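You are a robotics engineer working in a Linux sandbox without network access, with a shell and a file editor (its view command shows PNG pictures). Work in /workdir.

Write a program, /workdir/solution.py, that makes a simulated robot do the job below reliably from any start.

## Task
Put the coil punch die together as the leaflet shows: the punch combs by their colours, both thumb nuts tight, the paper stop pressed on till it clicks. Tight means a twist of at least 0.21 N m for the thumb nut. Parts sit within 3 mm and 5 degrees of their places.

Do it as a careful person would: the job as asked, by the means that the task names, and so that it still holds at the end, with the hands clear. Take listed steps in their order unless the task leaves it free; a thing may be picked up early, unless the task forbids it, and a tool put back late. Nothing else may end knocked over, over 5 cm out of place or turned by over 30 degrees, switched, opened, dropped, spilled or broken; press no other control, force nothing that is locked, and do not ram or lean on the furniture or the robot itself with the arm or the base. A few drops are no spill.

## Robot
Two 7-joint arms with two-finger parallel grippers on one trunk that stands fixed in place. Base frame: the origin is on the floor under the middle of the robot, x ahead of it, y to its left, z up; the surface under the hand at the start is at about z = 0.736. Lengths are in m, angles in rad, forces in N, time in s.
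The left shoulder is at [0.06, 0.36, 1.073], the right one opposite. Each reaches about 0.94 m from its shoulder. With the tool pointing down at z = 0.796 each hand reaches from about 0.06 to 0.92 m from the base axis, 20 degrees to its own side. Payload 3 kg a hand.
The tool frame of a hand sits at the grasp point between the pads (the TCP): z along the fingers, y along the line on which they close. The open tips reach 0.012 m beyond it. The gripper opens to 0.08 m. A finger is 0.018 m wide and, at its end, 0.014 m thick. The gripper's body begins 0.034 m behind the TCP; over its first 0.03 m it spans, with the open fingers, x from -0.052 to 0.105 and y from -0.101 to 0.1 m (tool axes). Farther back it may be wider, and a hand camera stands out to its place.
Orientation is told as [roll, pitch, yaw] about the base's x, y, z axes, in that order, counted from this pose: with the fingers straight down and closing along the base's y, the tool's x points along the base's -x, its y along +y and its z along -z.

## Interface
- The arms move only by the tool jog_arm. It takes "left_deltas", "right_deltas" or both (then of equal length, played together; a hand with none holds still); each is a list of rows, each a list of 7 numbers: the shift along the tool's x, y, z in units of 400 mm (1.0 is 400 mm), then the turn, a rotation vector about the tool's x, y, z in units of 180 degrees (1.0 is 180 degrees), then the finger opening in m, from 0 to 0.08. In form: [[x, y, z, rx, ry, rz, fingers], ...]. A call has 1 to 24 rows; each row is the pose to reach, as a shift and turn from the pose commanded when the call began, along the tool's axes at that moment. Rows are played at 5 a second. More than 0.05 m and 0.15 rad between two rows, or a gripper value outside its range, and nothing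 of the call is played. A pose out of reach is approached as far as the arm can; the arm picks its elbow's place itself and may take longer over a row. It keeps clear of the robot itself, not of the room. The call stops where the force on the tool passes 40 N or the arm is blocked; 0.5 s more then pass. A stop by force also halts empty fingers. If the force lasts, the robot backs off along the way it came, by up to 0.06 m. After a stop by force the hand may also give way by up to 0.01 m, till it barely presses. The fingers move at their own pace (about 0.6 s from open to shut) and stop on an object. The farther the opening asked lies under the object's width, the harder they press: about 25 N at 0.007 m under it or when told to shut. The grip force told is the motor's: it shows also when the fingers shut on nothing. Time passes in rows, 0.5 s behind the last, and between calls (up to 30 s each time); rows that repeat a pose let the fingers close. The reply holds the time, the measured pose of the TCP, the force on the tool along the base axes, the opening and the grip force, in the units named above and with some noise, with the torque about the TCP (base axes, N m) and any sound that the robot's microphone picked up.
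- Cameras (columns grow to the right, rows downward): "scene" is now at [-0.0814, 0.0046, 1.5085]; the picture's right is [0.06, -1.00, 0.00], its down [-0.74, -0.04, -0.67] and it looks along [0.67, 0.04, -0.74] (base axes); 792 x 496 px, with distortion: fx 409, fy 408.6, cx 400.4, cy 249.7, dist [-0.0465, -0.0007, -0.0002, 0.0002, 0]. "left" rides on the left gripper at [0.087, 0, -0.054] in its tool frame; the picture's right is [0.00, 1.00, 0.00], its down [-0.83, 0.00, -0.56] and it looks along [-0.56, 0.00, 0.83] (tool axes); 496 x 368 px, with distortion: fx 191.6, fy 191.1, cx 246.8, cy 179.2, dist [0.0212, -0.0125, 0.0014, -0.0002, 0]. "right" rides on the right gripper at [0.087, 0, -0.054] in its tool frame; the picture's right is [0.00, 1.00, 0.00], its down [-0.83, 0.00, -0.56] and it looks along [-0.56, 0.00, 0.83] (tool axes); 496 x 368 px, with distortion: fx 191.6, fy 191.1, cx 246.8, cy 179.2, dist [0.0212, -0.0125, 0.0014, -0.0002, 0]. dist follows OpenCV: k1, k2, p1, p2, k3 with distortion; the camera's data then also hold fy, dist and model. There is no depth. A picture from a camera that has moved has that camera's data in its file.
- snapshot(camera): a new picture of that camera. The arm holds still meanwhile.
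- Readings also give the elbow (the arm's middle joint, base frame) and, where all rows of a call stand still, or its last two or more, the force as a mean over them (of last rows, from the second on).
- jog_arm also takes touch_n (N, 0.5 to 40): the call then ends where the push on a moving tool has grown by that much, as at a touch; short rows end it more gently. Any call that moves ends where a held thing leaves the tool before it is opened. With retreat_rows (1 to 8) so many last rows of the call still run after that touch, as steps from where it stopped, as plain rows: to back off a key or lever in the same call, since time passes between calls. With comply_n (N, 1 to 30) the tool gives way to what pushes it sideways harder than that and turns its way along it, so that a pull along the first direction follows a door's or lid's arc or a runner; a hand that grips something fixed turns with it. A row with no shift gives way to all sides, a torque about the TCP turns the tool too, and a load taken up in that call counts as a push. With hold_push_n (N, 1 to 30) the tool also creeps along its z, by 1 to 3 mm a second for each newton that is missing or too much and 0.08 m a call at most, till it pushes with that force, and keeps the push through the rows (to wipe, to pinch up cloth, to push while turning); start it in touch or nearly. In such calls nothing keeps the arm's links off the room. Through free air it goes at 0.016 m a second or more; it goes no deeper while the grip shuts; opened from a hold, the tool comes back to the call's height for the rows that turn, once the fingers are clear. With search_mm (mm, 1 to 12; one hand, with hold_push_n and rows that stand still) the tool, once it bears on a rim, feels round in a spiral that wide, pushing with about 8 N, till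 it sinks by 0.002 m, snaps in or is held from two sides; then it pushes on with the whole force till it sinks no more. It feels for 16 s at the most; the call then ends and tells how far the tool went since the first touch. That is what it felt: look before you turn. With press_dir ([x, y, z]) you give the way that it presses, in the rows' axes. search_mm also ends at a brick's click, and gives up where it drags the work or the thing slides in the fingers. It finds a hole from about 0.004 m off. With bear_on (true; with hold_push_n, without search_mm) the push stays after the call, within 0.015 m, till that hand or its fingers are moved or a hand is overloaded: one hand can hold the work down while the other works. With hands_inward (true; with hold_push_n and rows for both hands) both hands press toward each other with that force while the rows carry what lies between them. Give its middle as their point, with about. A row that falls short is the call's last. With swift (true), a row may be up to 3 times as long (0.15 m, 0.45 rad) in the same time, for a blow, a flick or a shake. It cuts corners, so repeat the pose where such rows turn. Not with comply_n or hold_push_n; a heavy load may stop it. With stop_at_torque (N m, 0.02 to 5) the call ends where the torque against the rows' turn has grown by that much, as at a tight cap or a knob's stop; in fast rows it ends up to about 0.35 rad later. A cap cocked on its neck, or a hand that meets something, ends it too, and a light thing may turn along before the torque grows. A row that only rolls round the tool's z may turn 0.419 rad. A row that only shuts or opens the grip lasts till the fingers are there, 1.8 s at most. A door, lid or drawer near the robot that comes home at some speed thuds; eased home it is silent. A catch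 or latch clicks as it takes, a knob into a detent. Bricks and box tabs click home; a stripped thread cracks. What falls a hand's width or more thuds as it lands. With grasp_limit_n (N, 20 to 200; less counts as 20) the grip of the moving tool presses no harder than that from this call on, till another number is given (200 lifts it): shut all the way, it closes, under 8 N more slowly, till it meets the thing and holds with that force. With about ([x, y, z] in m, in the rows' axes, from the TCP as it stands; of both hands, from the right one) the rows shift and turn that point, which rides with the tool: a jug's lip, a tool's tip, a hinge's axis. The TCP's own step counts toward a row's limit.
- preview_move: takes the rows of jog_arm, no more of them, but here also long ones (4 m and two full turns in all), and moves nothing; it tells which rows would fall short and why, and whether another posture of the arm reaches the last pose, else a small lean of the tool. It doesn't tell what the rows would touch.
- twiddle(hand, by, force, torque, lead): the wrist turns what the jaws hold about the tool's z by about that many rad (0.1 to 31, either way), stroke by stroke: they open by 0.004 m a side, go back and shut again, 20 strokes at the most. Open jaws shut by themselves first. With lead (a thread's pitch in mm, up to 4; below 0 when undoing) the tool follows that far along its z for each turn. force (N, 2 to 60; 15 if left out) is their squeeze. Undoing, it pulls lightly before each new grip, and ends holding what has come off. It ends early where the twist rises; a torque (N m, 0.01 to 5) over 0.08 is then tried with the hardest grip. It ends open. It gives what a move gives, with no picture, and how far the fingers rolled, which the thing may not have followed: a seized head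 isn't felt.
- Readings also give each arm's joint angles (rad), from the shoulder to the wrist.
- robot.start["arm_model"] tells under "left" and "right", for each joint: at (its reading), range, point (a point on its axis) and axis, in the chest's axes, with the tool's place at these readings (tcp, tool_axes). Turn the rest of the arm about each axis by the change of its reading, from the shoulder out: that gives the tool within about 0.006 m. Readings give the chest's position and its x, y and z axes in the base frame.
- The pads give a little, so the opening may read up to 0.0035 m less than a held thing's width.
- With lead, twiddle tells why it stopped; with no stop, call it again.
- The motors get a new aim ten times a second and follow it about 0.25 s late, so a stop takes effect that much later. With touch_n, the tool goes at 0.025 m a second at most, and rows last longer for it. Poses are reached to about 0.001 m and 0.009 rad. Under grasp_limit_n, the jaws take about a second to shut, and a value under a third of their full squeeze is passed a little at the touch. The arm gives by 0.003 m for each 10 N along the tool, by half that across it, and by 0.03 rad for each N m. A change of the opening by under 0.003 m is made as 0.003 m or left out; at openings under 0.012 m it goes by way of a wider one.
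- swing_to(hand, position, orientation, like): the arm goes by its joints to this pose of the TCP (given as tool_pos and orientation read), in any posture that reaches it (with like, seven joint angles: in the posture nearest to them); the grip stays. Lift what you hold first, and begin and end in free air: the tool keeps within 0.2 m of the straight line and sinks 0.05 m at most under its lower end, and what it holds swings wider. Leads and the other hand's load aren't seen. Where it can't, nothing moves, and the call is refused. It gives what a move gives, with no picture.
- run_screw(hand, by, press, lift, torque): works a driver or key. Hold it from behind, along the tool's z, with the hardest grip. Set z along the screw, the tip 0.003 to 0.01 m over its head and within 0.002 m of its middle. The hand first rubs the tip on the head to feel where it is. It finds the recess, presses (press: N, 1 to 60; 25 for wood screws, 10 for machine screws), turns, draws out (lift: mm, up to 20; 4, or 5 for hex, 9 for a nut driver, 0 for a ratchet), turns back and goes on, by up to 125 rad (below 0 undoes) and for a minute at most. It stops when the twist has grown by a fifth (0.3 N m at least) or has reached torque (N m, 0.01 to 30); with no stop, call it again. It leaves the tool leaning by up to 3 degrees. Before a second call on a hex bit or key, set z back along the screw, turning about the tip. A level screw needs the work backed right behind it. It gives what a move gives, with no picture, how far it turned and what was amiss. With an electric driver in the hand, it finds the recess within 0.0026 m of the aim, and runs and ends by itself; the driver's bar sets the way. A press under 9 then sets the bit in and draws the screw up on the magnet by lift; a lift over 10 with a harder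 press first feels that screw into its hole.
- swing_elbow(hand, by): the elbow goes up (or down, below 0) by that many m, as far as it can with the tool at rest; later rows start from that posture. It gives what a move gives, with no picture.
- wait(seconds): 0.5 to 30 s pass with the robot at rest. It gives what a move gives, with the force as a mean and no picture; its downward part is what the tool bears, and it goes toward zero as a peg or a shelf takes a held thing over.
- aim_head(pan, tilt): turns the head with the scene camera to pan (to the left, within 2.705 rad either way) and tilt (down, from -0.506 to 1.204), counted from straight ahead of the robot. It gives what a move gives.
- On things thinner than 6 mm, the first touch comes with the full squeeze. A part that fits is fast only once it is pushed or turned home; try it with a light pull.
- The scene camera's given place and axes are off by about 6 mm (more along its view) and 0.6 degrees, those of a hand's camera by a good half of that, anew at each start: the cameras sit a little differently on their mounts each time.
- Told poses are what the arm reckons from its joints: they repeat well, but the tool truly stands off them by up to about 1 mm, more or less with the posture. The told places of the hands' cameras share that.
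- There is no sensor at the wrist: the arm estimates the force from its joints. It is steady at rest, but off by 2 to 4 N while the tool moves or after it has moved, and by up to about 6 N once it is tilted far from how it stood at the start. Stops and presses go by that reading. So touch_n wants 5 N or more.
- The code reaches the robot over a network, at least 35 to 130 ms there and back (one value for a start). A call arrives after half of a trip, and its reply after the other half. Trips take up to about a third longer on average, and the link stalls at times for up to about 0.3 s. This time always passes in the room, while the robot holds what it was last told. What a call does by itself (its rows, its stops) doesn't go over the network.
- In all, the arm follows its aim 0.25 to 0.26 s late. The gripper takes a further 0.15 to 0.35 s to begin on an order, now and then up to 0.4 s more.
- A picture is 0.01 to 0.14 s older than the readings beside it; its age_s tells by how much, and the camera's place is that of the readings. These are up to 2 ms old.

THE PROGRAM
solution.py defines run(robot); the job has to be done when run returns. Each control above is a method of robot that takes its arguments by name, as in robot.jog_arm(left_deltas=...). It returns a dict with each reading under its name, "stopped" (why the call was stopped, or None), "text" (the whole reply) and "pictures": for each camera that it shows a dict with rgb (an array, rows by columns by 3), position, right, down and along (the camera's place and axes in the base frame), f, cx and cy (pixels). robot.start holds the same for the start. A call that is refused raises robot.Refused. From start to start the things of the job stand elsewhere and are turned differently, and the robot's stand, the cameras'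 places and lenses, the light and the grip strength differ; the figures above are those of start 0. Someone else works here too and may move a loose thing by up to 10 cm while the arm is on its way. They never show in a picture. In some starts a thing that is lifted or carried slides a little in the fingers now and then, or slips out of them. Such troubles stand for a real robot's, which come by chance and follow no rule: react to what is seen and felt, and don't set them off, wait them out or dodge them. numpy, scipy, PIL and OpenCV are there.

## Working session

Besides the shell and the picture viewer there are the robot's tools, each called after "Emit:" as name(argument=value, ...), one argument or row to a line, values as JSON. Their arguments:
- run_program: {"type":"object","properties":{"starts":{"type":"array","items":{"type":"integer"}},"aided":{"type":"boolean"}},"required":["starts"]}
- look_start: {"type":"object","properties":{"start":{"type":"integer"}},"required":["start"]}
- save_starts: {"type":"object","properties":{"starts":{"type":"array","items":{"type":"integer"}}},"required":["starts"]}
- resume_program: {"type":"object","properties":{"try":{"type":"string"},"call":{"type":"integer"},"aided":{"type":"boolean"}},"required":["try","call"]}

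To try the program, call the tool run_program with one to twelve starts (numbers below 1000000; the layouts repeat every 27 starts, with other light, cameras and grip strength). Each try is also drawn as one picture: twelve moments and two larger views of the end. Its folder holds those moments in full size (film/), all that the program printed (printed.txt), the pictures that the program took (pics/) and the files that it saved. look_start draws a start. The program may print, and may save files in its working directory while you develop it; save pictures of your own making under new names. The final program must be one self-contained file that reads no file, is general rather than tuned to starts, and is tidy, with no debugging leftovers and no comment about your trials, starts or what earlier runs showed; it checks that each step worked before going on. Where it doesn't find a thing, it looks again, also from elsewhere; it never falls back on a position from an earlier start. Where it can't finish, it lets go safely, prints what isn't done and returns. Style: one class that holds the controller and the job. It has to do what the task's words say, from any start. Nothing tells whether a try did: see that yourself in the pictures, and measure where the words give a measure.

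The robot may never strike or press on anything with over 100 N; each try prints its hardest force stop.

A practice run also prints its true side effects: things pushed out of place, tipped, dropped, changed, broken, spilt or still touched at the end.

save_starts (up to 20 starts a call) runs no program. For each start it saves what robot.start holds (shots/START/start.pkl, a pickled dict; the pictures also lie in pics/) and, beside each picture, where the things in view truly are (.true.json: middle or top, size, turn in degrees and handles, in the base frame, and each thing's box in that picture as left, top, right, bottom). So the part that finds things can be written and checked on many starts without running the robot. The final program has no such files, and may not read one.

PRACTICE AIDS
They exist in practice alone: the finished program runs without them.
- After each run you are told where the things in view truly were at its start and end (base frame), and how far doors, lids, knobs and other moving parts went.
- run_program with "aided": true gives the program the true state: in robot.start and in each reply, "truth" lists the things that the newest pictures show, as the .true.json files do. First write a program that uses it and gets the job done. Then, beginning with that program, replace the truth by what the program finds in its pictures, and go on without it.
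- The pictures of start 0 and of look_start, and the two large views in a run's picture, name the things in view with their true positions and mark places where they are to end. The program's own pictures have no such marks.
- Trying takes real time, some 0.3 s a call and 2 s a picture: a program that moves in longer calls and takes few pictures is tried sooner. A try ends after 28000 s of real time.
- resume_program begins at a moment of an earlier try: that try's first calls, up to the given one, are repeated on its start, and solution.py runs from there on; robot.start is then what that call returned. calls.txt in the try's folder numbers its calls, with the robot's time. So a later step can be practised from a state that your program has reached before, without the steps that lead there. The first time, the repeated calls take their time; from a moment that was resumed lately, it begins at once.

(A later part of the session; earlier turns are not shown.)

```bash
cd /workdir; cat > tmp/tab2.py <<'E'
import json,collections
for i in range(27):
    seen={}
    for c in ('scene','left','right'):
        t=json.load(open(f'shots/{i}/pics/000_{c}.true.json'))
        for th in t['things']:
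            seen[(th['name'],tuple(th['centre']))]=th
    z0=[t for t in seen.values() if t['name']=='die shoe'][0]['foot_top_z'][0]
    s=f'{i}: '
    for n in ('punch comb','spacer ring','pillar sleeve','thumb nut'):
        s+=n[:8]+' '
        for th in seen.values():
            if th['name']==n:
                s+='(%d,%d f%d t%d'%(th['centre'][0]*1000,th['centre'][1]*1000,round((th['foot_top_z'][0]-z0)*1000),th['tilt'])+(' y%d'%th['yaw'] if n=='punch comb' else '')+')'
    print(s)
E
python3 tmp/tab2.py
```

```text
0: punch co (635,-146 f10 t90 y-36)(665,-241 f15 t0 y-96)(584,-342 f10 t93 y29)(610,-279 f10 t90 y-175)(635,-184 f10 t90 y97)spacer r (565,-135 f10 t0)(568,-212 f10 t0)pillar s (506,-210 f10 t0)(792,-329 f0 t0)thumb nu (561,-259 f10 t0)(495,-292 f10 t0)
1: punch co (733,-29 f10 t90 y72)(816,-150 f10 t90 y176)(750,-299 f0 t0 y16)(784,-195 f15 t0 y-83)(772,-99 f17 t0 y-83)spacer r (642,-69 f10 t0)(604,-130 f9 t27)pillar s (823,-88 f0 t0)(539,-106 f0 t0)thumb nu (677,-238 f10 t0)(703,-327 f0 t0)
2: punch co (861,9 f10 t90 y-38)(803,-77 f10 t90 y28)(821,-196 f10 t90 y-177)(693,-71 f10 t90 y93)(870,-78 f10 t90 y117)spacer r (748,-22 f20 t0)(750,-131 f10 t0)pillar s (687,33 f-3 t90)(572,57 f0 t0)thumb nu (684,-172 f10 t0)(744,-229 f10 t0)
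3: punch co (773,-32 f0 t0 y-84)(776,-239 f10 t90 y-154)(809,-338 f0 t0 y-77)(819,-252 f0 t0 y-18)(782,-162 f0 t0 y-79)spacer r (602,-117 f10 t0)(644,-203 f10 t0)pillar s (657,194 f0 t0)(712,-340 f0 t0)thumb nu (593,-171 f10 t0)(659,-315 f10 t0)
4: punch co (789,-19 f0 t0 y124)(681,-150 f10 t90 y-18)(792,-200 f0 t0 y-53)(718,-181 f15 t0 y-89)(780,-134 f0 t0 y104)spacer r (657,-45 f10 t0)(582,-137 f10 t0)pillar s (501,128 f0 t0)(500,64 f0 t0)thumb nu (573,-88 f10 t0)(653,-212 f10 t0)
5: punch co (817,-191 f0 t0 y-178)(825,-286 f0 t0 y83)(788,-411 f-1 t88 y-95)(763,-316 f15 t0 y-90)(733,-230 f10 t90 y-12)spacer r (617,-202 f10 t0)(683,-172 f20 t0)pillar s (482,-111 f0 t0)(498,-272 f0 t0)thumb nu (669,-288 f10 t0)(605,-320 f10 t0)
6: punch co (868,-183 f0 t0 y135)(833,-322 f10 t90 y177)(833,-388 f10 t90 y-67)(875,-373 f0 t0 y51)(758,-288 f10 t90 y73)spacer r (736,-213 f20 t0)(700,-319 f10 t0)pillar s (659,-455 f-3 t90)(635,-206 f10 t0)thumb nu (682,-252 f10 t0)(754,-396 f10 t0)
7: punch co (800,-193 f0 t0 y76)(838,-300 f0 t0 y163)(693,-415 f0 t0 y-124)(845,-344 f0 t0 y-170)(804,-252 f0 t0 y129)spacer r (629,-171 f10 t0)(699,-203 f10 t0)pillar s (486,-71 f0 t0)(793,-125 f0 t0)thumb nu (612,-259 f10 t0)(589,-314 f10 t0)
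8: punch co (681,-96 f0 t0 y-168)(721,-237 f15 t0 y-95)(680,-288 f10 t90 y-105)(760,-296 f10 t90 y-38)(771,-226 f0 t99 y63)spacer r (690,-139 f10 t0)(643,-175 f10 t0)pillar s (464,-139 f0 t0)(843,-263 f0 t0)thumb nu (586,-179 f10 t0)(610,-279 f10 t0)
9: punch co (813,-97 f0 t0 y-120)(688,-226 f10 t90 y107)(663,-349 f0 t90 y-100)(793,-265 f0 t0 y-49)(703,-123 f10 t90 y22)spacer r (592,-118 f10 t0)(623,-173 f10 t0)pillar s (483,-309 f0 t0)(514,-47 f-5 t90)thumb nu (650,-252 f10 t0)(655,-322 f10 t0)
10: punch co (802,-54 f0 t0 y-67)(788,-143 f0 t0 y27)(803,-300 f0 t0 y-141)(830,-249 f0 t0 y54)(759,-101 f0 t0 y-101)spacer r (586,-87 f10 t0)(658,-155 f10 t0)pillar s (769,190 f0 t0)(761,-198 f10 t0)thumb nu (663,-231 f10 t0)(680,-323 f0 t0)
11: punch co (751,31 f0 t0 y-148)(784,-136 f0 t0 y140)(671,-222 f10 t90 y72)(689,-165 f13 t4 y144)(795,-88 f0 t0 y-5)spacer r (532,-70 f7 t35)(673,-67 f10 t0)pillar s (826,-205 f0 t0)(414,95 f0 t0)thumb nu (670,-118 f10 t0)(567,-147 f10 t0)
12: punch co (781,72 f0 t90 y104)(588,-38 f10 t90 y-174)(698,-209 f0 t98 y-25)(804,-112 f0 t0 y88)(750,-19 f9 t12 y-84)spacer r (674,21 f10 t0)(626,16 f9 t25)pillar s (501,-132 f0 t0)(577,119 f0 t0)thumb nu (605,-104 f10 t0)(698,-150 f10 t0)
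13: punch co (640,-99 f0 t0 y-88)(641,-262 f10 t90 y-118)(697,-401 f0 t0 y23)(736,-323 f0 t0 y-90)(659,-169 f10 t90 y-179)spacer r (559,-165 f10 t0)(563,-215 f10 t0)pillar s (494,-379 f-3 t90)(648,-333 f10 t0)thumb nu (518,-289 f10 t0)(577,-269 f10 t0)
14: punch co (691,-51 f10 t90 y-36)(778,-208 f1 t0 y6)(578,-351 f0 t90 y147)(799,-250 f1 t0 y-106)(762,-93 f0 t90 y-3)spacer r (681,-122 f10 t0)(665,-195 f10 t0)pillar s (416,-81 f0 t0)(733,19 f0 t0)thumb nu (578,-115 f10 t0)(548,-307 f-6 t50)
15: punch co (783,77 f10 t90 y-83)(755,-51 f15 t0 y-86)(819,-188 f0 t0 y46)(818,-118 f0 t0 y173)(832,-26 f0 t0 y-31)spacer r (716,12 f10 t0)(628,-2 f10 t0)pillar s (496,88 f0 t0)(571,5 f10 t0)thumb nu (719,-114 f10 t0)(735,-205 f0 t0)
16: punch co (712,28 f0 t0 y-51)(614,-64 f10 t90 y2)(627,-262 f0 t0 y-64)(712,-164 f0 t0 y-55)(681,-95 f10 t90 y-164)spacer r (570,-18 f20 t0)(470,-78 f9 t24)pillar s (486,77 f0 t0)(382,-47 f0 t0)thumb nu (475,-161 f10 t0)(616,-145 f10 t0)
17: punch co (788,-129 f0 t0 y-160)(701,-150 f10 t90 y-176)(689,-291 f10 t90 y-66)(731,-276 f15 t0 y-90)(805,-184 f0 t0 y-121)spacer r (649,-154 f10 t0)(579,-139 f9 t31)pillar s (598,-386 f-5 t90)(832,-255 f0 t0)thumb nu (599,-197 f10 t0)(612,-295 f10 t0)
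18: punch co (794,-6 f0 t101 y93)(757,-64 f15 t0 y-86)(664,-113 f10 t90 y63)(723,-140 f10 t90 y-117)(727,24 f10 t90 y4)spacer r (626,4 f10 t0)(715,-57 f10 t0)pillar s (861,-129 f0 t0)(844,99 f0 t0)thumb nu (592,-79 f10 t0)(632,-214 f-4 t47)
19: punch co (595,3 f0 t0 y5)(613,-137 f10 t90 y-177)(708,-240 f0 t0 y-57)(662,-219 f9 t8 y107)(669,-98 f10 t90 y-174)spacer r (471,-61 f10 t0)(521,-102 f10 t0)pillar s (673,89 f0 t0)(443,193 f0 t0)thumb nu (558,-212 f10 t0)(469,-298 f-6 t90)
20: punch co (796,22 f10 t90 y-88)(895,-131 f0 t0 y-32)(804,-239 f0 t0 y-18)(872,-214 f0 t0 y41)(765,-42 f10 t90 y110)spacer r (642,-28 f10 t0)(707,-45 f10 t0)pillar s (601,137 f0 t0)(738,87 f0 t0)thumb nu (718,-184 f10 t0)(724,-258 f-6 t90)
21: punch co (765,-76 f4 t73 y-58)(740,-188 f10 t116 y27)(777,-267 f10 t90 y-160)(772,-222 f10 t90 y-26)(865,-127 f0 t0 y-60)spacer r (729,-79 f10 t0)(758,-123 f10 t0)pillar s (578,-302 f0 t0)(661,-318 f0 t0)thumb nu (645,-113 f10 t0)(655,-204 f10 t0)
22: punch co (727,-8 f10 t90 y-41)(760,-123 f15 t0 y-87)(846,-269 f0 t0 y59)(816,-191 f0 t0 y-68)(795,-81 f10 t90 y-69)spacer r (675,-31 f20 t0)(636,-134 f10 t0)pillar s (836,114 f0 t0)(510,227 f0 t0)thumb nu (616,-77 f10 t0)(618,-211 f10 t0)
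23: punch co (717,-154 f0 t0 y-71)(653,-214 f15 t2 y-162)(696,-326 f0 t0 y101)(644,-263 f15 t0 y14)(710,-198 f0 t0 y-50)spacer r (523,-147 f10 t0)(479,-132 f8 t31)pillar s (524,-293 f10 t0)(406,-77 f0 t0)thumb nu (578,-262 f10 t0)(502,-224 f10 t0)
24: punch co (750,-35 f0 t0 y17)(683,-173 f10 t90 y-35)(671,-272 f10 t90 y-14)(722,-251 f0 t0 y50)(723,-112 f0 t0 y-137)spacer r (634,-99 f10 t0)(507,-124 f9 t25)pillar s (498,73 f0 t0)(389,-131 f0 t0)thumb nu (577,-204 f10 t0)(590,-296 f-7 t46)
25: punch co (778,-29 f0 t0 y143)(797,-158 f10 t90 y27)(784,-232 f9 t6 y-82)(838,-219 f0 t0 y120)(732,-138 f10 t90 y-70)spacer r (644,-89 f10 t0)(642,-146 f10 t0)pillar s (851,-32 f0 t0)(548,-296 f-2 t32)thumb nu (711,-228 f10 t0)(656,-239 f10 t0)
26: punch co (757,-152 f0 t0 y-17)(768,-250 f0 t0 y84)(730,-325 f0 t0 y-103)(716,-271 f0 t103 y148)(679,-175 f17 t0 y22)spacer r (532,-172 f10 t0)(511,-219 f7 t34)pillar s (764,-205 f0 t0)(479,-57 f0 t0)thumb nu (549,-305 f10 t0)(645,-290 f10 t0)
```

Emit:
look_start(
  start=5,
)

```text
time_s: 0.0
left_tool_pos: [0.6237, 0.1147, 1.1014]
left_orientation: [0.0, 0.0, 0.0]
left_ft_force: [0.0, 0.0, 0.0]
left_torque: [0.0, 0.0, 0.0]
left_width: 0.08
left_gripper_force: 0.1
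left_joint angles: [0.339, 0.183, 0.077, 1.754, -0.016, 1.206, 0.421]
left_elbow: [0.1889, 0.3079, 1.3689]
right_tool_pos: [0.4919, -0.3054, 1.0435]
right_orientation: [0.0, 0.0, 0.0]
right_ft_force: [0.0, 0.0, 0.0]
right_torque: [0.0, 0.0, 0.0]
right_width: 0.08
right_gripper_force: 0.0
right_joint angles: [0.042, -0.305, 0.082, 2.475, 0.03, 0.972, 0.103]
right_elbow: [0.043, -0.354, 1.399]
chest position: [-0.0, 0.0, 1.0731]
chest axes: [[1.0, -0.0003, 0.0], [0.0003, 1.0, 0.0], [0.0, 0.0, 1.0]]
head pan, tilt: [-0.087, 0.81]
pictures: runs/003_start5/pics/000_scene.png, runs/003_start5/pics/000_right.png, runs/003_start5/pics/000_left.png
```

View /workdir/runs/003_start5/pics/000_scene.png

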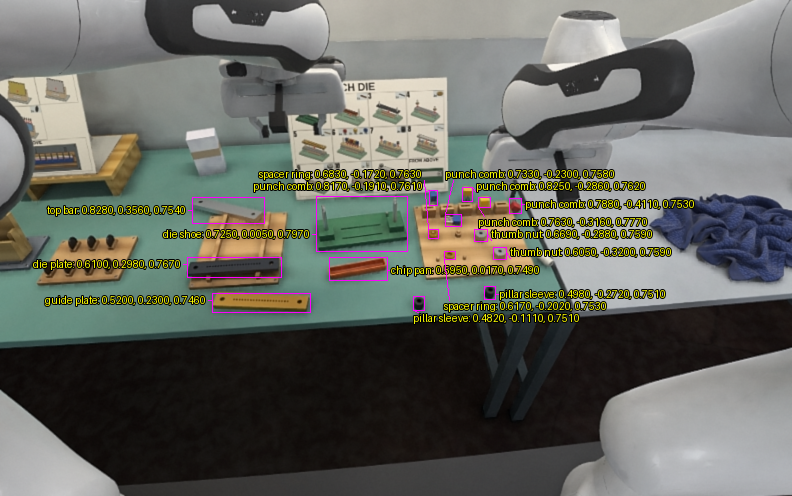

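```bash
cd /workdir; ls runs runs/*; python3 -c "
import cv2, numpy as np
ims=[cv2.imread(f'shots/{i}/pics/000_right.png') for i in range(1,10)]
cv2.imwrite('tmp/b.png',np.vstack([np.hstack(ims[i:i+3]) for i in (0,3,6)]))
"
```

```text
runs:
003_start5

runs/003_start5:
pics
```

View /workdir/tmp/b.png

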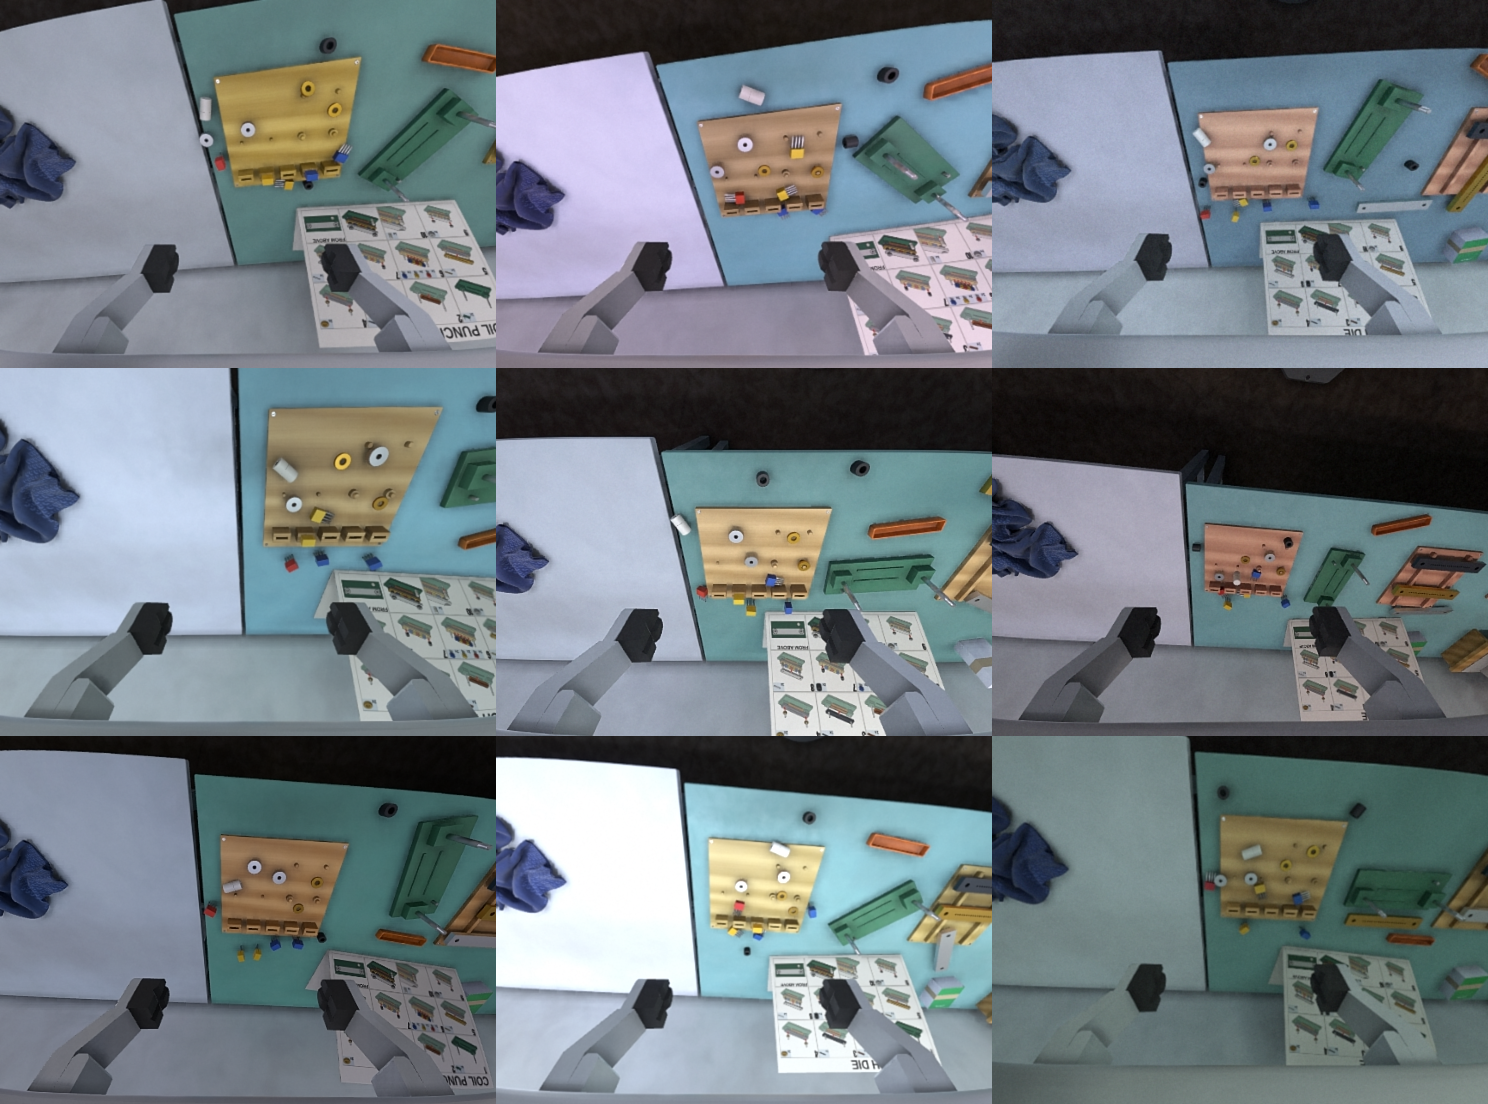

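```bash
cd /workdir; cat > base.py <<'E'
import numpy as np, cv2, pickle, os
from scipy.spatial.transform import Rotation as Rot
R0=np.diag([-1.,1,-1])
def rpy(o): return Rot.from_euler('xyz',o).as_matrix()@R0
def to_rpy(R): return Rot.from_matrix(R@R0).as_euler('xyz')
def Rz(a): return Rot.from_euler('z',a).as_matrix()
def Ry(a): return Rot.from_euler('y',a).as_matrix()
def Rx(a): return Rot.from_euler('x',a).as_matrix()
CAM=np.array([.087,0,-.054])
CAMR=np.array([[0,1,0],[-.83,0,-.56],[-.56,0,.83]]).T; CAMR=Rot.from_matrix(CAMR).as_matrix()
def ray(p,uv):
    K=np.array([[p['f'],0,p['cx']],[0,p['fy'],p['cy']],[0,0,1]])
    n=cv2.undistortPoints(np.array(uv,float).reshape(-1,1,2),K,np.array(p['dist'],float)).reshape(-1,2)
    return n[:,:1]*p['right']+n[:,1:]*p['down']+p['along']
def onz(p,uv,z):
    d=ray(p,uv); return p['position']+d*((z-p['position'][2])/d[:,2:])
class Dev:
    def __init__(s,robot):
        s.r=robot; s.last=robot.start; s.w={h:robot.start[h+'_width'] for h in('left','right')}; s.n=0
    def pose(s,h): return np.array(s.last[h+'_tool_pos']),rpy(s.last[h+'_orientation'])
    def move(s,h,p,R=None,w=None,step=.04,ang=.14,**kw):
        for it in range(10):
            p0,Ra=s.pose(h)
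            if R is None: R=Ra
            if w is not None: s.w[h]=w
            d=Ra.T@(np.array(p)-p0); rv=Rot.from_matrix(Ra.T@R).as_rotvec()
            n=max(1,int(np.ceil(max(np.linalg.norm(d)/step,np.linalg.norm(rv)/ang))))
            rows=[[*(d*k/n/.4),*(rv*k/n/np.pi),s.w[h]] for k in range(1,min(n,24)+1)]
            s.last=s.r.jog_arm(**{h+'_deltas':rows},**kw)
            if s.last['stopped']: print('stopped',s.last['stopped']); break
            if n<=24: break
        p1,R1=s.pose(h)
        print(h,'err',np.round((p1-p)*1000,1),np.round(Rot.from_matrix(R1@R.T).as_rotvec(),3),'q',s.last[h+'_joint angles'],'t',s.last['time_s'])
        return s.last
    def snap(s,c,name=None):
        r=s.r.snapshot(camera=c); p=r['pictures'][c]
        s.n+=1
        pickle.dump(r,open(f'snap_{name or s.n}.pkl','wb'))
        return p
    def look(s,h,target,Rtool,dist):
        along=Rtool@CAMR[:,2]
        c=np.array(target)-along*dist
        return s.move(h,c-Rtool@CAM,Rtool)
E
python3 -c "
from base import *
s=pickle.load(open('shots/0/start.pkl','rb'))
p=s['pictures']['scene']
print(onz(p,[(373,193),(520,207)],.736))
b=onz(p,[(373,193),(520,207)],.736)
for z in (.9,.95,1.0): print(z,onz(p,[(379,82),(538,94)],z))
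"
cat > solution.py <<'E'
import os,sys
def run(robot):
    print(os.getcwd(), os.listdir('.'), sys.path, sys.version)
    try:
        print(os.listdir('/workdir'))
    except Exception as e: print(e)
    print([a for a in dir(robot) if not a.startswith('_')])
    r=robot.jog_arm(right_deltas=[[0,0,-0.05,0,0,0,0.08]])
    print({k:v for k,v in r.items() if k!='pictures'}, r.get('pictures',{}).keys())
    r=robot.snapshot(camera='right')
    print({k:v for k,v in r.items() if k!='pictures'}, r.get('pictures',{}).keys())
    r=robot.preview_move(right_deltas=[[0,0,-0.05,0,0,0,0.08],[-2,0,0,0,0,0,0.08]])
    print({k:v for k,v in r.items() if k!='pictures'}, r.get('pictures',{}).keys())
E
```

```text
[[ 0.83164714  0.13513069  0.736     ]
 [ 0.79478562 -0.28470761  0.736     ]]
0.9 [[ 1.18921428  0.14415135  0.9       ]
 [ 1.14125252 -0.35591041  0.9       ]]
0.95 [[ 1.08480884  0.13268452  0.95      ]
 [ 1.04078805 -0.32628753  0.95      ]]
1.0 [[ 0.98040339  0.12121769  1.        ]
 [ 0.94032359 -0.29666465  1.        ]]
```

Emit:
run_program(
  starts=[0],
  aided=true,
)

```text
start 0: the program ran to its end; ended at 1 s after 3 calls; force stops 0; side effects: none; picture: runs/004_start0/film.png
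truly, at the start (base frame, m): die shoe middle [0.639, -0.027, 0.792], turned -2.0 degrees; chip pan middle [0.654, 0.091, 0.745], turned -29.0 degrees; die plate middle [0.565, 0.336, 0.763], turned -96.0 degrees; guide plate middle [0.489, 0.344, 0.747], turned -84.0 degrees; top bar middle [0.702, 0.175, 0.742], turned 168.0 degrees; punch comb middle [0.635, -0.146, 0.754], turned -36.0 degrees; punch comb middle [0.665, -0.241, 0.772], turned -96.0 degrees; punch comb middle [0.584, -0.342, 0.755], turned 29.0 degrees; punch comb middle [0.61, -0.279, 0.754], turned -175.0 degrees; punch comb middle [0.635, -0.184, 0.754], turned 97.0 degrees; spacer ring middle [0.565, -0.135, 0.749], turned -84.0 degrees; pillar sleeve middle [0.506, -0.21, 0.756], turned 66.0 degrees; spacer ring middle [0.568, -0.212, 0.749], turned -96.0 degrees; pillar sleeve middle [0.792, -0.329, 0.746], turned 1.0 degrees; thumb nut middle [0.561, -0.259, 0.755], turned -78.0 degrees; thumb nut middle [0.495, -0.292, 0.755], turned -155.0 degrees
truly, at the end (base frame, m): die shoe middle [0.639, -0.027, 0.792], turned -2.0 degrees; chip pan middle [0.654, 0.091, 0.745], turned -29.0 degrees; die plate middle [0.565, 0.336, 0.763], turned -96.0 degrees; guide plate middle [0.489, 0.344, 0.747], turned -84.0 degrees; top bar middle [0.702, 0.175, 0.742], turned 168.0 degrees; punch comb middle [0.635, -0.146, 0.754], turned -36.0 degrees; punch comb middle [0.665, -0.241, 0.772], turned -96.0 degrees; punch comb middle [0.584, -0.342, 0.755], turned 29.0 degrees; punch comb middle [0.61, -0.279, 0.754], turned -175.0 degrees; punch comb middle [0.635, -0.184, 0.754], turned 97.0 degrees; spacer ring middle [0.565, -0.135, 0.749], turned -84.0 degrees; pillar sleeve middle [0.506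, -0.21, 0.756], turned 66.0 degrees; spacer ring middle [0.568, -0.212, 0.749], turned -96.0 degrees; pillar sleeve middle [0.792, -0.329, 0.746], turned 1.0 degrees; thumb nut middle [0.561, -0.259, 0.755], turned -78.0 degrees; thumb nut middle [0.495, -0.292, 0.755], turned -155.0 degrees
 reaches the last pose from here)', 'right hand would fall short': 'row 2 (row 2: the arm is stretched; short by 0.439 m and 0.0 rad; no clear posture reaches the last pose from here)', 'truth': [{'name': 'die shoe', 'centre': [0.639, -0.027, 0.792], 'size': [0.22, 0.1, 0.113], 'yaw': -2.0, 'tilt': 0, 'foot_top_z': [0.736, 0.849]}, {'name': 'chip pan', 'centre': [0.654, 0.091, 0.745], 'size': [0.132, 0.026, 0.018], 'yaw': -29.0, 'tilt': 0, 'foot_top_z': [0.736, 0.754]}, {'name': 'die plate', 'centre': [0.565, 0.336, 0.763], 'size': [0.204, 0.036, 0.01], 'yaw': -96.0, 'tilt': 0, 'foot_top_z': [0.758, 0.768]}, {'name': 'guide plate', 'centre': [0.489, 0.344, 0.747], 'size': [0.204, 0.036, 0.012], 'yaw': -84.0, 'tilt': 8, 'foot_top_z': [0.736, 0.758]}, {'name': 'top bar', 'centre': [0.702, 0.175, 0.742], 'size': [0.204, 0.036, 0.012], 'yaw': 168.0, 'tilt': 0, 'foot_top_z': [0.736, 0.748]}, {'name': 'punch comb', 'centre': [0.635, -0.146, 0.754], 'size': [0.024, 0.016, 0.041], 'yaw': -36.0, 'tilt': 90, 'foot_top_z': [0.746, 0.762]}, {'name': 'punch comb', 'centre': [0.665, -0.241, 0.772], 'size': [0.024, 0.016, 0.043], 'yaw': -96.0, 'tilt': 0, 'foot_top_z': [0.751, 0.794]}, {'name': 'punch comb', 'centre': [0.584, -0.342, 0.755], 'size': [0.024, 0.016, 0.045], 'yaw': 29.0, 'tilt': 93, 'foot_top_z': [0.746, 0.764]}, {'name': 'punch comb', 'centre': [0.61, -0.279, 0.754], 'size': [0.024, 0.016, 0.043], 'yaw': -175.0, 'tilt': 90, 'foot_top_z': [0.746, 0.762]}, {'name': 'punch comb', 'centre':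 [0.635, -0.184, 0.754], 'size': [0.024, 0.016, 0.041], 'yaw': 97.0, 'tilt': 90, 'foot_top_z': [0.746, 0.762]}, {'name': 'spacer ring', 'centre': [0.565, -0.135, 0.749], 'size': [0.026, 0.026, 0.006], 'yaw': -84.0, 'tilt': 0, 'foot_top_z': [0.746, 0.752]}, {'name': 'pillar sleeve', 'centre': [0.506, -0.21, 0.756], 'size': [0.022, 0.022, 0.021], 'yaw': 66.0, 'tilt': 0, 'foot_top_z': [0.746, 0.767]}, {'name': 'spacer ring', 'centre': [0.568, -0.212, 0.749], 'size': [0.026, 0.026, 0.006], 'yaw': -96.0, 'tilt': 0, 'foot_top_z': [0.746, 0.752]}, {'name': 'pillar sleeve', 'centre': [0.792, -0.329, 0.746], 'size': [0.022, 0.022, 0.021], 'yaw': 1.0, 'tilt': 0, 'foot_top_z': [0.736, 0.757]}, {'name': 'thumb nut', 'centre': [0.561, -0.259, 0.755], 'size': [0.03, 0.03, 0.018], 'yaw': -78.0, 'tilt': 0, 'foot_top_z': [0.746, 0.764]}, {'name': 'thumb nut', 'centre': [0.495, -0.292, 0.755], 'size': [0.03, 0.03, 0.018], 'yaw': -155.0, 'tilt': 0, 'foot_top_z': [0.746, 0.764]}]} dict_keys([])
```

```bash
cd /workdir; ls -R runs/004_start0 | head -40; cut -c1-1800 runs/004_start0/printed.txt; cat runs/004_start0/calls.txt
```

```text
runs/004_start0:
calls.txt
film
film.png
pics
printed.txt
solution.py

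runs/004_start0/film:
00_0s.png
01_0s.png
02_0s.png
03_0s.png
04_0s.png
05_0s.png
06_1s.png
07_1s.png
08_1s.png
09_1s.png
10_1s.png
11_1s.png

runs/004_start0/pics:
000_left.json
000_left.png
000_right.json
000_right.png
000_scene.json
000_scene.png
002_right.json
002_right.png
['shots', 'solution.py', 'base.py', 'tmp', 'pics', 'start0', 'runs']
['Refused', 'start']
{'stopped': None, 'text': "time_s: 1.3\nleft_tool_pos: [0.6429, 0.1839, 1.0734]\nleft_orientation: [0.0, 0.0, 0.0]\nleft_ft_force: [0.1, -0.3, 0.8]\nleft_torque: [0.08, -0.02, 0.04]\nleft_width: 0.08\nleft_gripper_force: 0.2\nleft_joint angles: [0.204, 0.183, 0.096, 1.827, -0.019, 1.133, 0.307]\nleft_elbow: [0.1941, 0.3241, 1.3691]\nright_tool_pos: [0.4687, -0.2492, 1.0612]\nright_orientation: [0.0, 0.0, 0.0]\nright_ft_force: [1.8, -1.0, -1.7]\nright_torque: [-0.02, 0.2, 0.02]\nright_width: 0.08\nright_gripper_force: 0.0\nright_joint angles: [0.154, -0.367, 0.106, 2.482, 0.044, 1.025, 0.229]\nright_elbow: [0.0221, -0.3569, 1.3971]\nright joints allow a turn about the tool's z of: [2.618, -4.712]\nchest position: [0.0001, -0.0001, 1.073]\nchest axes: [[1.0, 0.0, 0.0], [0.0, 1.0, 0.0], [0.0, 0.0, 1.0]]\nhead pan, tilt: [0.056, 0.838]", 'time_s': 1.3, 'left_tool_pos': [0.6429, 0.1839, 1.0734], 'left_orientation': [0.0, 0.0, 0.0], 'left_ft_force': [0.1, -0.3, 0.8], 'left_torque': [0.08, -0.02, 0.04], 'left_width': 0.08, 'left_gripper_force': 0.2, 'left_joint angles': [0.204, 0.183, 0.096, 1.827, -0.019, 1.133, 0.307], 'left_elbow': [0.1941, 0.3241, 1.3691], 'right_tool_pos': [0.4687, -0.2492, 1.0612], 'right_orientation': [0.0, 0.0, 0.0], 'right_ft_force': [1.8, -1.0, -1.7], 'right_torque': [-0.02, 0.2, 0.02], 'right_width': 0.08, 'right_gripper_force': 0.0, 'right_joint angles': [0.154, -0.367, 0.106, 2.482, 0.044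, 1.025, 0.229], 'right_elbow': [0.0221, -0.3569, 1.3971], "right joints allow a turn about the tool's z of": [2.618, -4.712], 'chest position': [0.0001, -0.0001, 1.073], 'chest axes': [[1.0, 0.0, 0.0], [0.0, 1.0, 0.0], [0.0, 0.0, 1.0]], 'head pan, tilt': [0.056, 0.838], 'truth': [{'name': 'die shoe', 'centre': [0.639, -0.027, 0.792], 'size': [0.22, 0.1, 0.113], '
{'stopped': None, 'text': 'taken', 'taken': '', 'truth': [{'name': 'die shoe', 'centre': [0.639, -0.027, 0.792], 'size': [0.22, 0.1, 0.113], 'yaw': -2.0, 'tilt': 0, 'foot_top_z': [0.736, 0.849]}, {'name': 'chip pan', 'centre': [0.654, 0.091, 0.745], 'size': [0.132, 0.026, 0.018], 'yaw': -29.0, 'tilt': 0, 'foot_top_z': [0.736, 0.754]}, {'name': 'die plate', 'centre': [0.565, 0.336, 0.763], 'size': [0.204, 0.036, 0.01], 'yaw': -96.0, 'tilt': 0, 'foot_top_z': [0.758, 0.768]}, {'name': 'guide plate', 'centre': [0.489, 0.344, 0.747], 'size': [0.204, 0.036, 0.012], 'yaw': -84.0, 'tilt': 8, 'foot_top_z': [0.736, 0.758]}, {'name': 'top bar', 'centre': [0.702, 0.175, 0.742], 'size': [0.204, 0.036, 0.012], 'yaw': 168.0, 'tilt': 0, 'foot_top_z': [0.736, 0.748]}, {'name': 'punch comb', 'centre': [0.635, -0.146, 0.754], 'size': [0.024, 0.016, 0.041], 'yaw': -36.0, 'tilt': 90, 'foot_top_z': [0.746, 0.762]}, {'name': 'punch comb', 'centre': [0.665, -0.241, 0.772], 'size': [0.024, 0.016, 0.043], 'yaw': -96.0, 'tilt': 0, 'foot_top_z': [0.751, 0.794]}, {'name': 'punch comb', 'centre': [0.584, -0.342, 0.755], 'size': [0.024, 0.016, 0.045], 'yaw': 29.0, 'tilt': 93, 'foot_top_z': [0.746, 0.764]}, {'name': 'punch comb', 'centre': [0.61, -0.279, 0.754], 'size': [0.024, 0.016, 0.043], 'yaw': -175.0, 'tilt': 90, 'foot_top_z': [0.746, 0.762]}, {'name': 'punch comb', 'centre': [0.635, -0.184, 0.754], 'size': [0.024, 0.016, 0.041], 'yaw':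 97.0, 'tilt': 90, 'foot_top_z': [0.746, 0.762]}, {'name': 'spacer ring', 'centre': [0.565, -0.135, 0.749], 'size': [0.026, 0.026, 0.006], 'yaw': -84.0, 'tilt': 0, 'foot_top_z': [0.746, 0.752]}, {'name': 'pillar sleeve', 'centre': [0.506, -0.21, 0.756], 'size': [0.022, 0.022, 0.021], 'yaw': 66.0, 'tilt': 0, 'foot_top_z': [0.746, 0.767]}, {'name': 'spacer ring', 'c
{'stopped': None, 'text': 'right hand would fall short: row 2 (row 2: the arm is stretched; short by 0.439 m and 0.0 rad; no clear posture reaches the last pose from here)', 'right hand would fall short': 'row 2 (row 2: the arm is stretched; short by 0.439 m and 0.0 rad; no clear posture reaches the last pose from here)', 'truth': [{'name': 'die shoe', 'centre': [0.639, -0.027, 0.792], 'size': [0.22, 0.1, 0.113], 'yaw': -2.0, 'tilt': 0, 'foot_top_z': [0.736, 0.849]}, {'name': 'chip pan', 'centre': [0.654, 0.091, 0.745], 'size': [0.132, 0.026, 0.018], 'yaw': -29.0, 'tilt': 0, 'foot_top_z': [0.736, 0.754]}, {'name': 'die plate', 'centre': [0.565, 0.336, 0.763], 'size': [0.204, 0.036, 0.01], 'yaw': -96.0, 'tilt': 0, 'foot_top_z': [0.758, 0.768]}, {'name': 'guide plate', 'centre': [0.489, 0.344, 0.747], 'size': [0.204, 0.036, 0.012], 'yaw': -84.0, 'tilt': 8, 'foot_top_z': [0.736, 0.758]}, {'name': 'top bar', 'centre': [0.702, 0.175, 0.742], 'size': [0.204, 0.036, 0.012], 'yaw': 168.0, 'tilt': 0, 'foot_top_z': [0.736, 0.748]}, {'name': 'punch comb', 'centre': [0.635, -0.146, 0.754], 'size': [0.024, 0.016, 0.041], 'yaw': -36.0, 'tilt': 90, 'foot_top_z': [0.746, 0.762]}, {'name': 'punch comb', 'centre': [0.665, -0.241, 0.772], 'size': [0.024, 0.016, 0.043], 'yaw': -96.0, 'tilt': 0, 'foot_top_z': [0.751, 0.794]}, {'name': 'punch comb', 'centre': [0.584, -0.342, 0.755], 'size': [0.024, 0.016, 0.045], 'yaw': 29.0, 'tilt':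 93, 'foot_top_z': [0.746, 0.764]}, {'name': 'punch comb', 'centre': [0.61, -0.279, 0.754], 'size': [0.024, 0.016, 0.043], 'yaw': -175.0, 'tilt': 90, 'foot_top_z': [0.746, 0.762]}, {'name': 'punch comb', 'centre': [0.635, -0.184, 0.754], 'size': [0.024, 0.016, 0.041], 'yaw': 97.0, 'tilt': 90, 'foot_top_z': [0.746, 0.762]}, {'name': 'spacer ring', 'centre': [0.565
1 1.3 s jog_arm
2 1.3 s snapshot
3 1.4 s preview_move
```

```bash
cd /workdir; cat > solution.py <<'E'
import sys; sys.path.insert(0,'/workdir')
from base import *
def run(robot):
    d=Dev(robot)
    d.move('left',[.5,.45,1.1])
    A=np.array([.832,.135,.736]);B=np.array([.795,-.285,.736])
    u=(B-A)/np.linalg.norm(B-A); back=np.cross([0,0,1],u); v=back*.35+np.array([0,0,.937])
    yaw=np.arctan2(back[1],back[0])
    R=Rz(yaw)@Ry(-.6)@R0
    d.look('right',A+u*.21+v*.2,R,.25); d.snap('right','all')
    for j,vv in enumerate((.23,.15,.075)):
        for i,uu in enumerate((.06,.16,.26,.36)):
            RR=R if j<2 else Rz(yaw)@Ry(-.3)@R0
            if j==2: vv=.08
            d.look('right',A+u*uu+v*vv,RR,.135 if j<2 else .15); d.snap('right',f'{j}{i}')
    d.move('right',[.5,-.4,1.1],R0)
    d.snap('scene','scene')
E
```

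```text
(no output)
```

Emit:
run_program(
  starts=[0],
)

```text
start 0: the program ran to its end; ended at 30 s after 29 calls; force stops 0; side effects: none; picture: runs/005_start0/film.png
truly, at the start (base frame, m): die shoe middle [0.639, -0.027, 0.792], turned -2.0 degrees; chip pan middle [0.654, 0.091, 0.745], turned -29.0 degrees; die plate middle [0.565, 0.336, 0.763], turned -96.0 degrees; guide plate middle [0.489, 0.344, 0.747], turned -84.0 degrees; top bar middle [0.702, 0.175, 0.742], turned 168.0 degrees; punch comb middle [0.635, -0.146, 0.754], turned -36.0 degrees; punch comb middle [0.665, -0.241, 0.772], turned -96.0 degrees; punch comb middle [0.584, -0.342, 0.755], turned 29.0 degrees; punch comb middle [0.61, -0.279, 0.754], turned -175.0 degrees; punch comb middle [0.635, -0.184, 0.754], turned 97.0 degrees; spacer ring middle [0.565, -0.135, 0.749], turned -84.0 degrees; pillar sleeve middle [0.506, -0.21, 0.756], turned 66.0 degrees; spacer ring middle [0.568, -0.212, 0.749], turned -96.0 degrees; pillar sleeve middle [0.792, -0.329, 0.746], turned 1.0 degrees; thumb nut middle [0.561, -0.259, 0.755], turned -78.0 degrees; thumb nut middle [0.495, -0.292, 0.755], turned -155.0 degrees
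truly, at the end (base frame, m): die shoe middle [0.639, -0.027, 0.792], turned -2.0 degrees; chip pan middle [0.654, 0.091, 0.745], turned -29.0 degrees; die plate middle [0.565, 0.336, 0.763], turned -96.0 degrees; guide plate middle [0.489, 0.344, 0.747], turned -84.0 degrees; top bar middle [0.702, 0.175, 0.742], turned 168.0 degrees; punch comb middle [0.635, -0.146, 0.754], turned -36.0 degrees; punch comb middle [0.665, -0.241, 0.772], turned -96.0 degrees; punch comb middle [0.584, -0.342, 0.755], turned 29.0 degrees; punch comb middle [0.61, -0.279, 0.754], turned -175.0 degrees; punch comb middle [0.635, -0.184, 0.754], turned 97.0 degrees; spacer ring middle [0.565, -0.135, 0.749], turned -84.0 degrees; pillar sleeve middle [0.506, -0.21, 0.756], turned 66.0 degrees; spacer ring middle [0.568, -0.212, 0.749], turned -96.0 degrees; pillar sleeve middle [0.792, -0.329, 0.746], turned 1.0 degrees; thumb nut middle [0.561, -0.259, 0.755], turned -78.0 degrees; thumb nut middle [0.495, -0.292, 0.755], turned -155.0 degrees
left err [0.3 0.1 0.4] [-0.001 -0.002 -0.002] q [-0.033, -0.325, -0.157, 2.337, -0.054, 1.124, -0.161] t 2.2
right err [-0.3  1.  -0.1] [-0.004  0.005  0.001] q [0.333, 0.478, 0.094, 1.702, -0.668, 0.524, 1.005] t 4.7
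right err [-27.3 -29.3   3.9] [ 0.004 -0.002  0.004] q [0.489, 1.218, 0.113, 0.468, -0.511, 0.988, 0.768] t 7.1
right err [-0.8  1.4  0.1] [ 0.002 -0.002 -0.004] q [0.386, 0.995, 0.073, 0.88, -0.487, 0.78, 0.768] t 8.2
right err [ 0.1 -0.8  0.3] [0.    0.    0.004] q [0.239, 0.768, 0.077, 1.285, -0.483, 0.571, 0.703] t 9.4
right err [-0.6  0.   0.2] [-0.    -0.002 -0.001] q [0.094, 0.649, 0.087, 1.499, -0.45, 0.442, 0.593] t 10.6
right err [ -0.  -27.5   5.6] [-0.002  0.003 -0.007] q [0.545, 1.312, -0.086, 0.473, -0.337, 0.892, 0.787] t 13.3
right err [ 1.   2.  -0.6] [ 0.002 -0.001  0.007] q [0.415, 0.96, 0.016, 1.127, -0.543, 0.581, 0.887] t 15.4
right err [ 0.1 -1.2  0.1] [ 0.002 -0.001 -0.   ] q [0.293, 0.78, -0.005, 1.454, -0.56, 0.396, 0.843] t 17.3
right err [-0.3  0.4  0.8] [ 0.003 -0.002  0.001] q [0.143, 0.682, 0.01, 1.641, -0.545, 0.267, 0.724] t 18.5
right err [ -1.6 -55.5   8.7] [-0.008 -0.053 -0.004] q [0.456, 1.311, 0.112, 0.515, -0.342, 1.038, 0.693] t 21.6
right err [-0.9 -0.   0.2] [ 0.002  0.003 -0.003] q [0.36, 1.087, 0.14, 0.932, -0.34, 0.887, 0.684] t 22.6
right err [ 1.3 -0.9  0.4] [-0.     0.     0.004] q [0.188, 0.885, 0.171, 1.312, -0.374, 0.7, 0.618] t 24.0
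right err [-0.2  1.4 -0.3] [-0.    -0.004 -0.002] q [0.045, 0.771, 0.171, 1.527, -0.351, 0.581, 0.51] t 25.9
right err [ 1.  -0.2  1.3] [-0.004  0.002 -0.002] q [-0.316, -0.346, 0.206, 2.351, 0.073, 1.133, -0.152] t 29.5
```

```bash
cd /workdir; python3 -c "
from base import *
A=np.array([.832,.135,.736]);B=np.array([.795,-.285,.736])
for j in range(3):
  ims=[]
  for i in range(4):
    p=pickle.load(open(f'runs/005_start0/snap_{j}{i}.pkl','rb'))['pictures']['right']
    im=p['rgb'][::-1,::-1,::-1][70:310,120:370]
    ims.append(cv2.resize(im,None,fx=3,fy=3,interpolation=cv2.INTER_CUBIC))
  cv2.imwrite(f'tmp/l{j}.png',np.vstack([np.hstack(ims[:2]),np.hstack(ims[2:])]))
"
```

```text
(no output)
```

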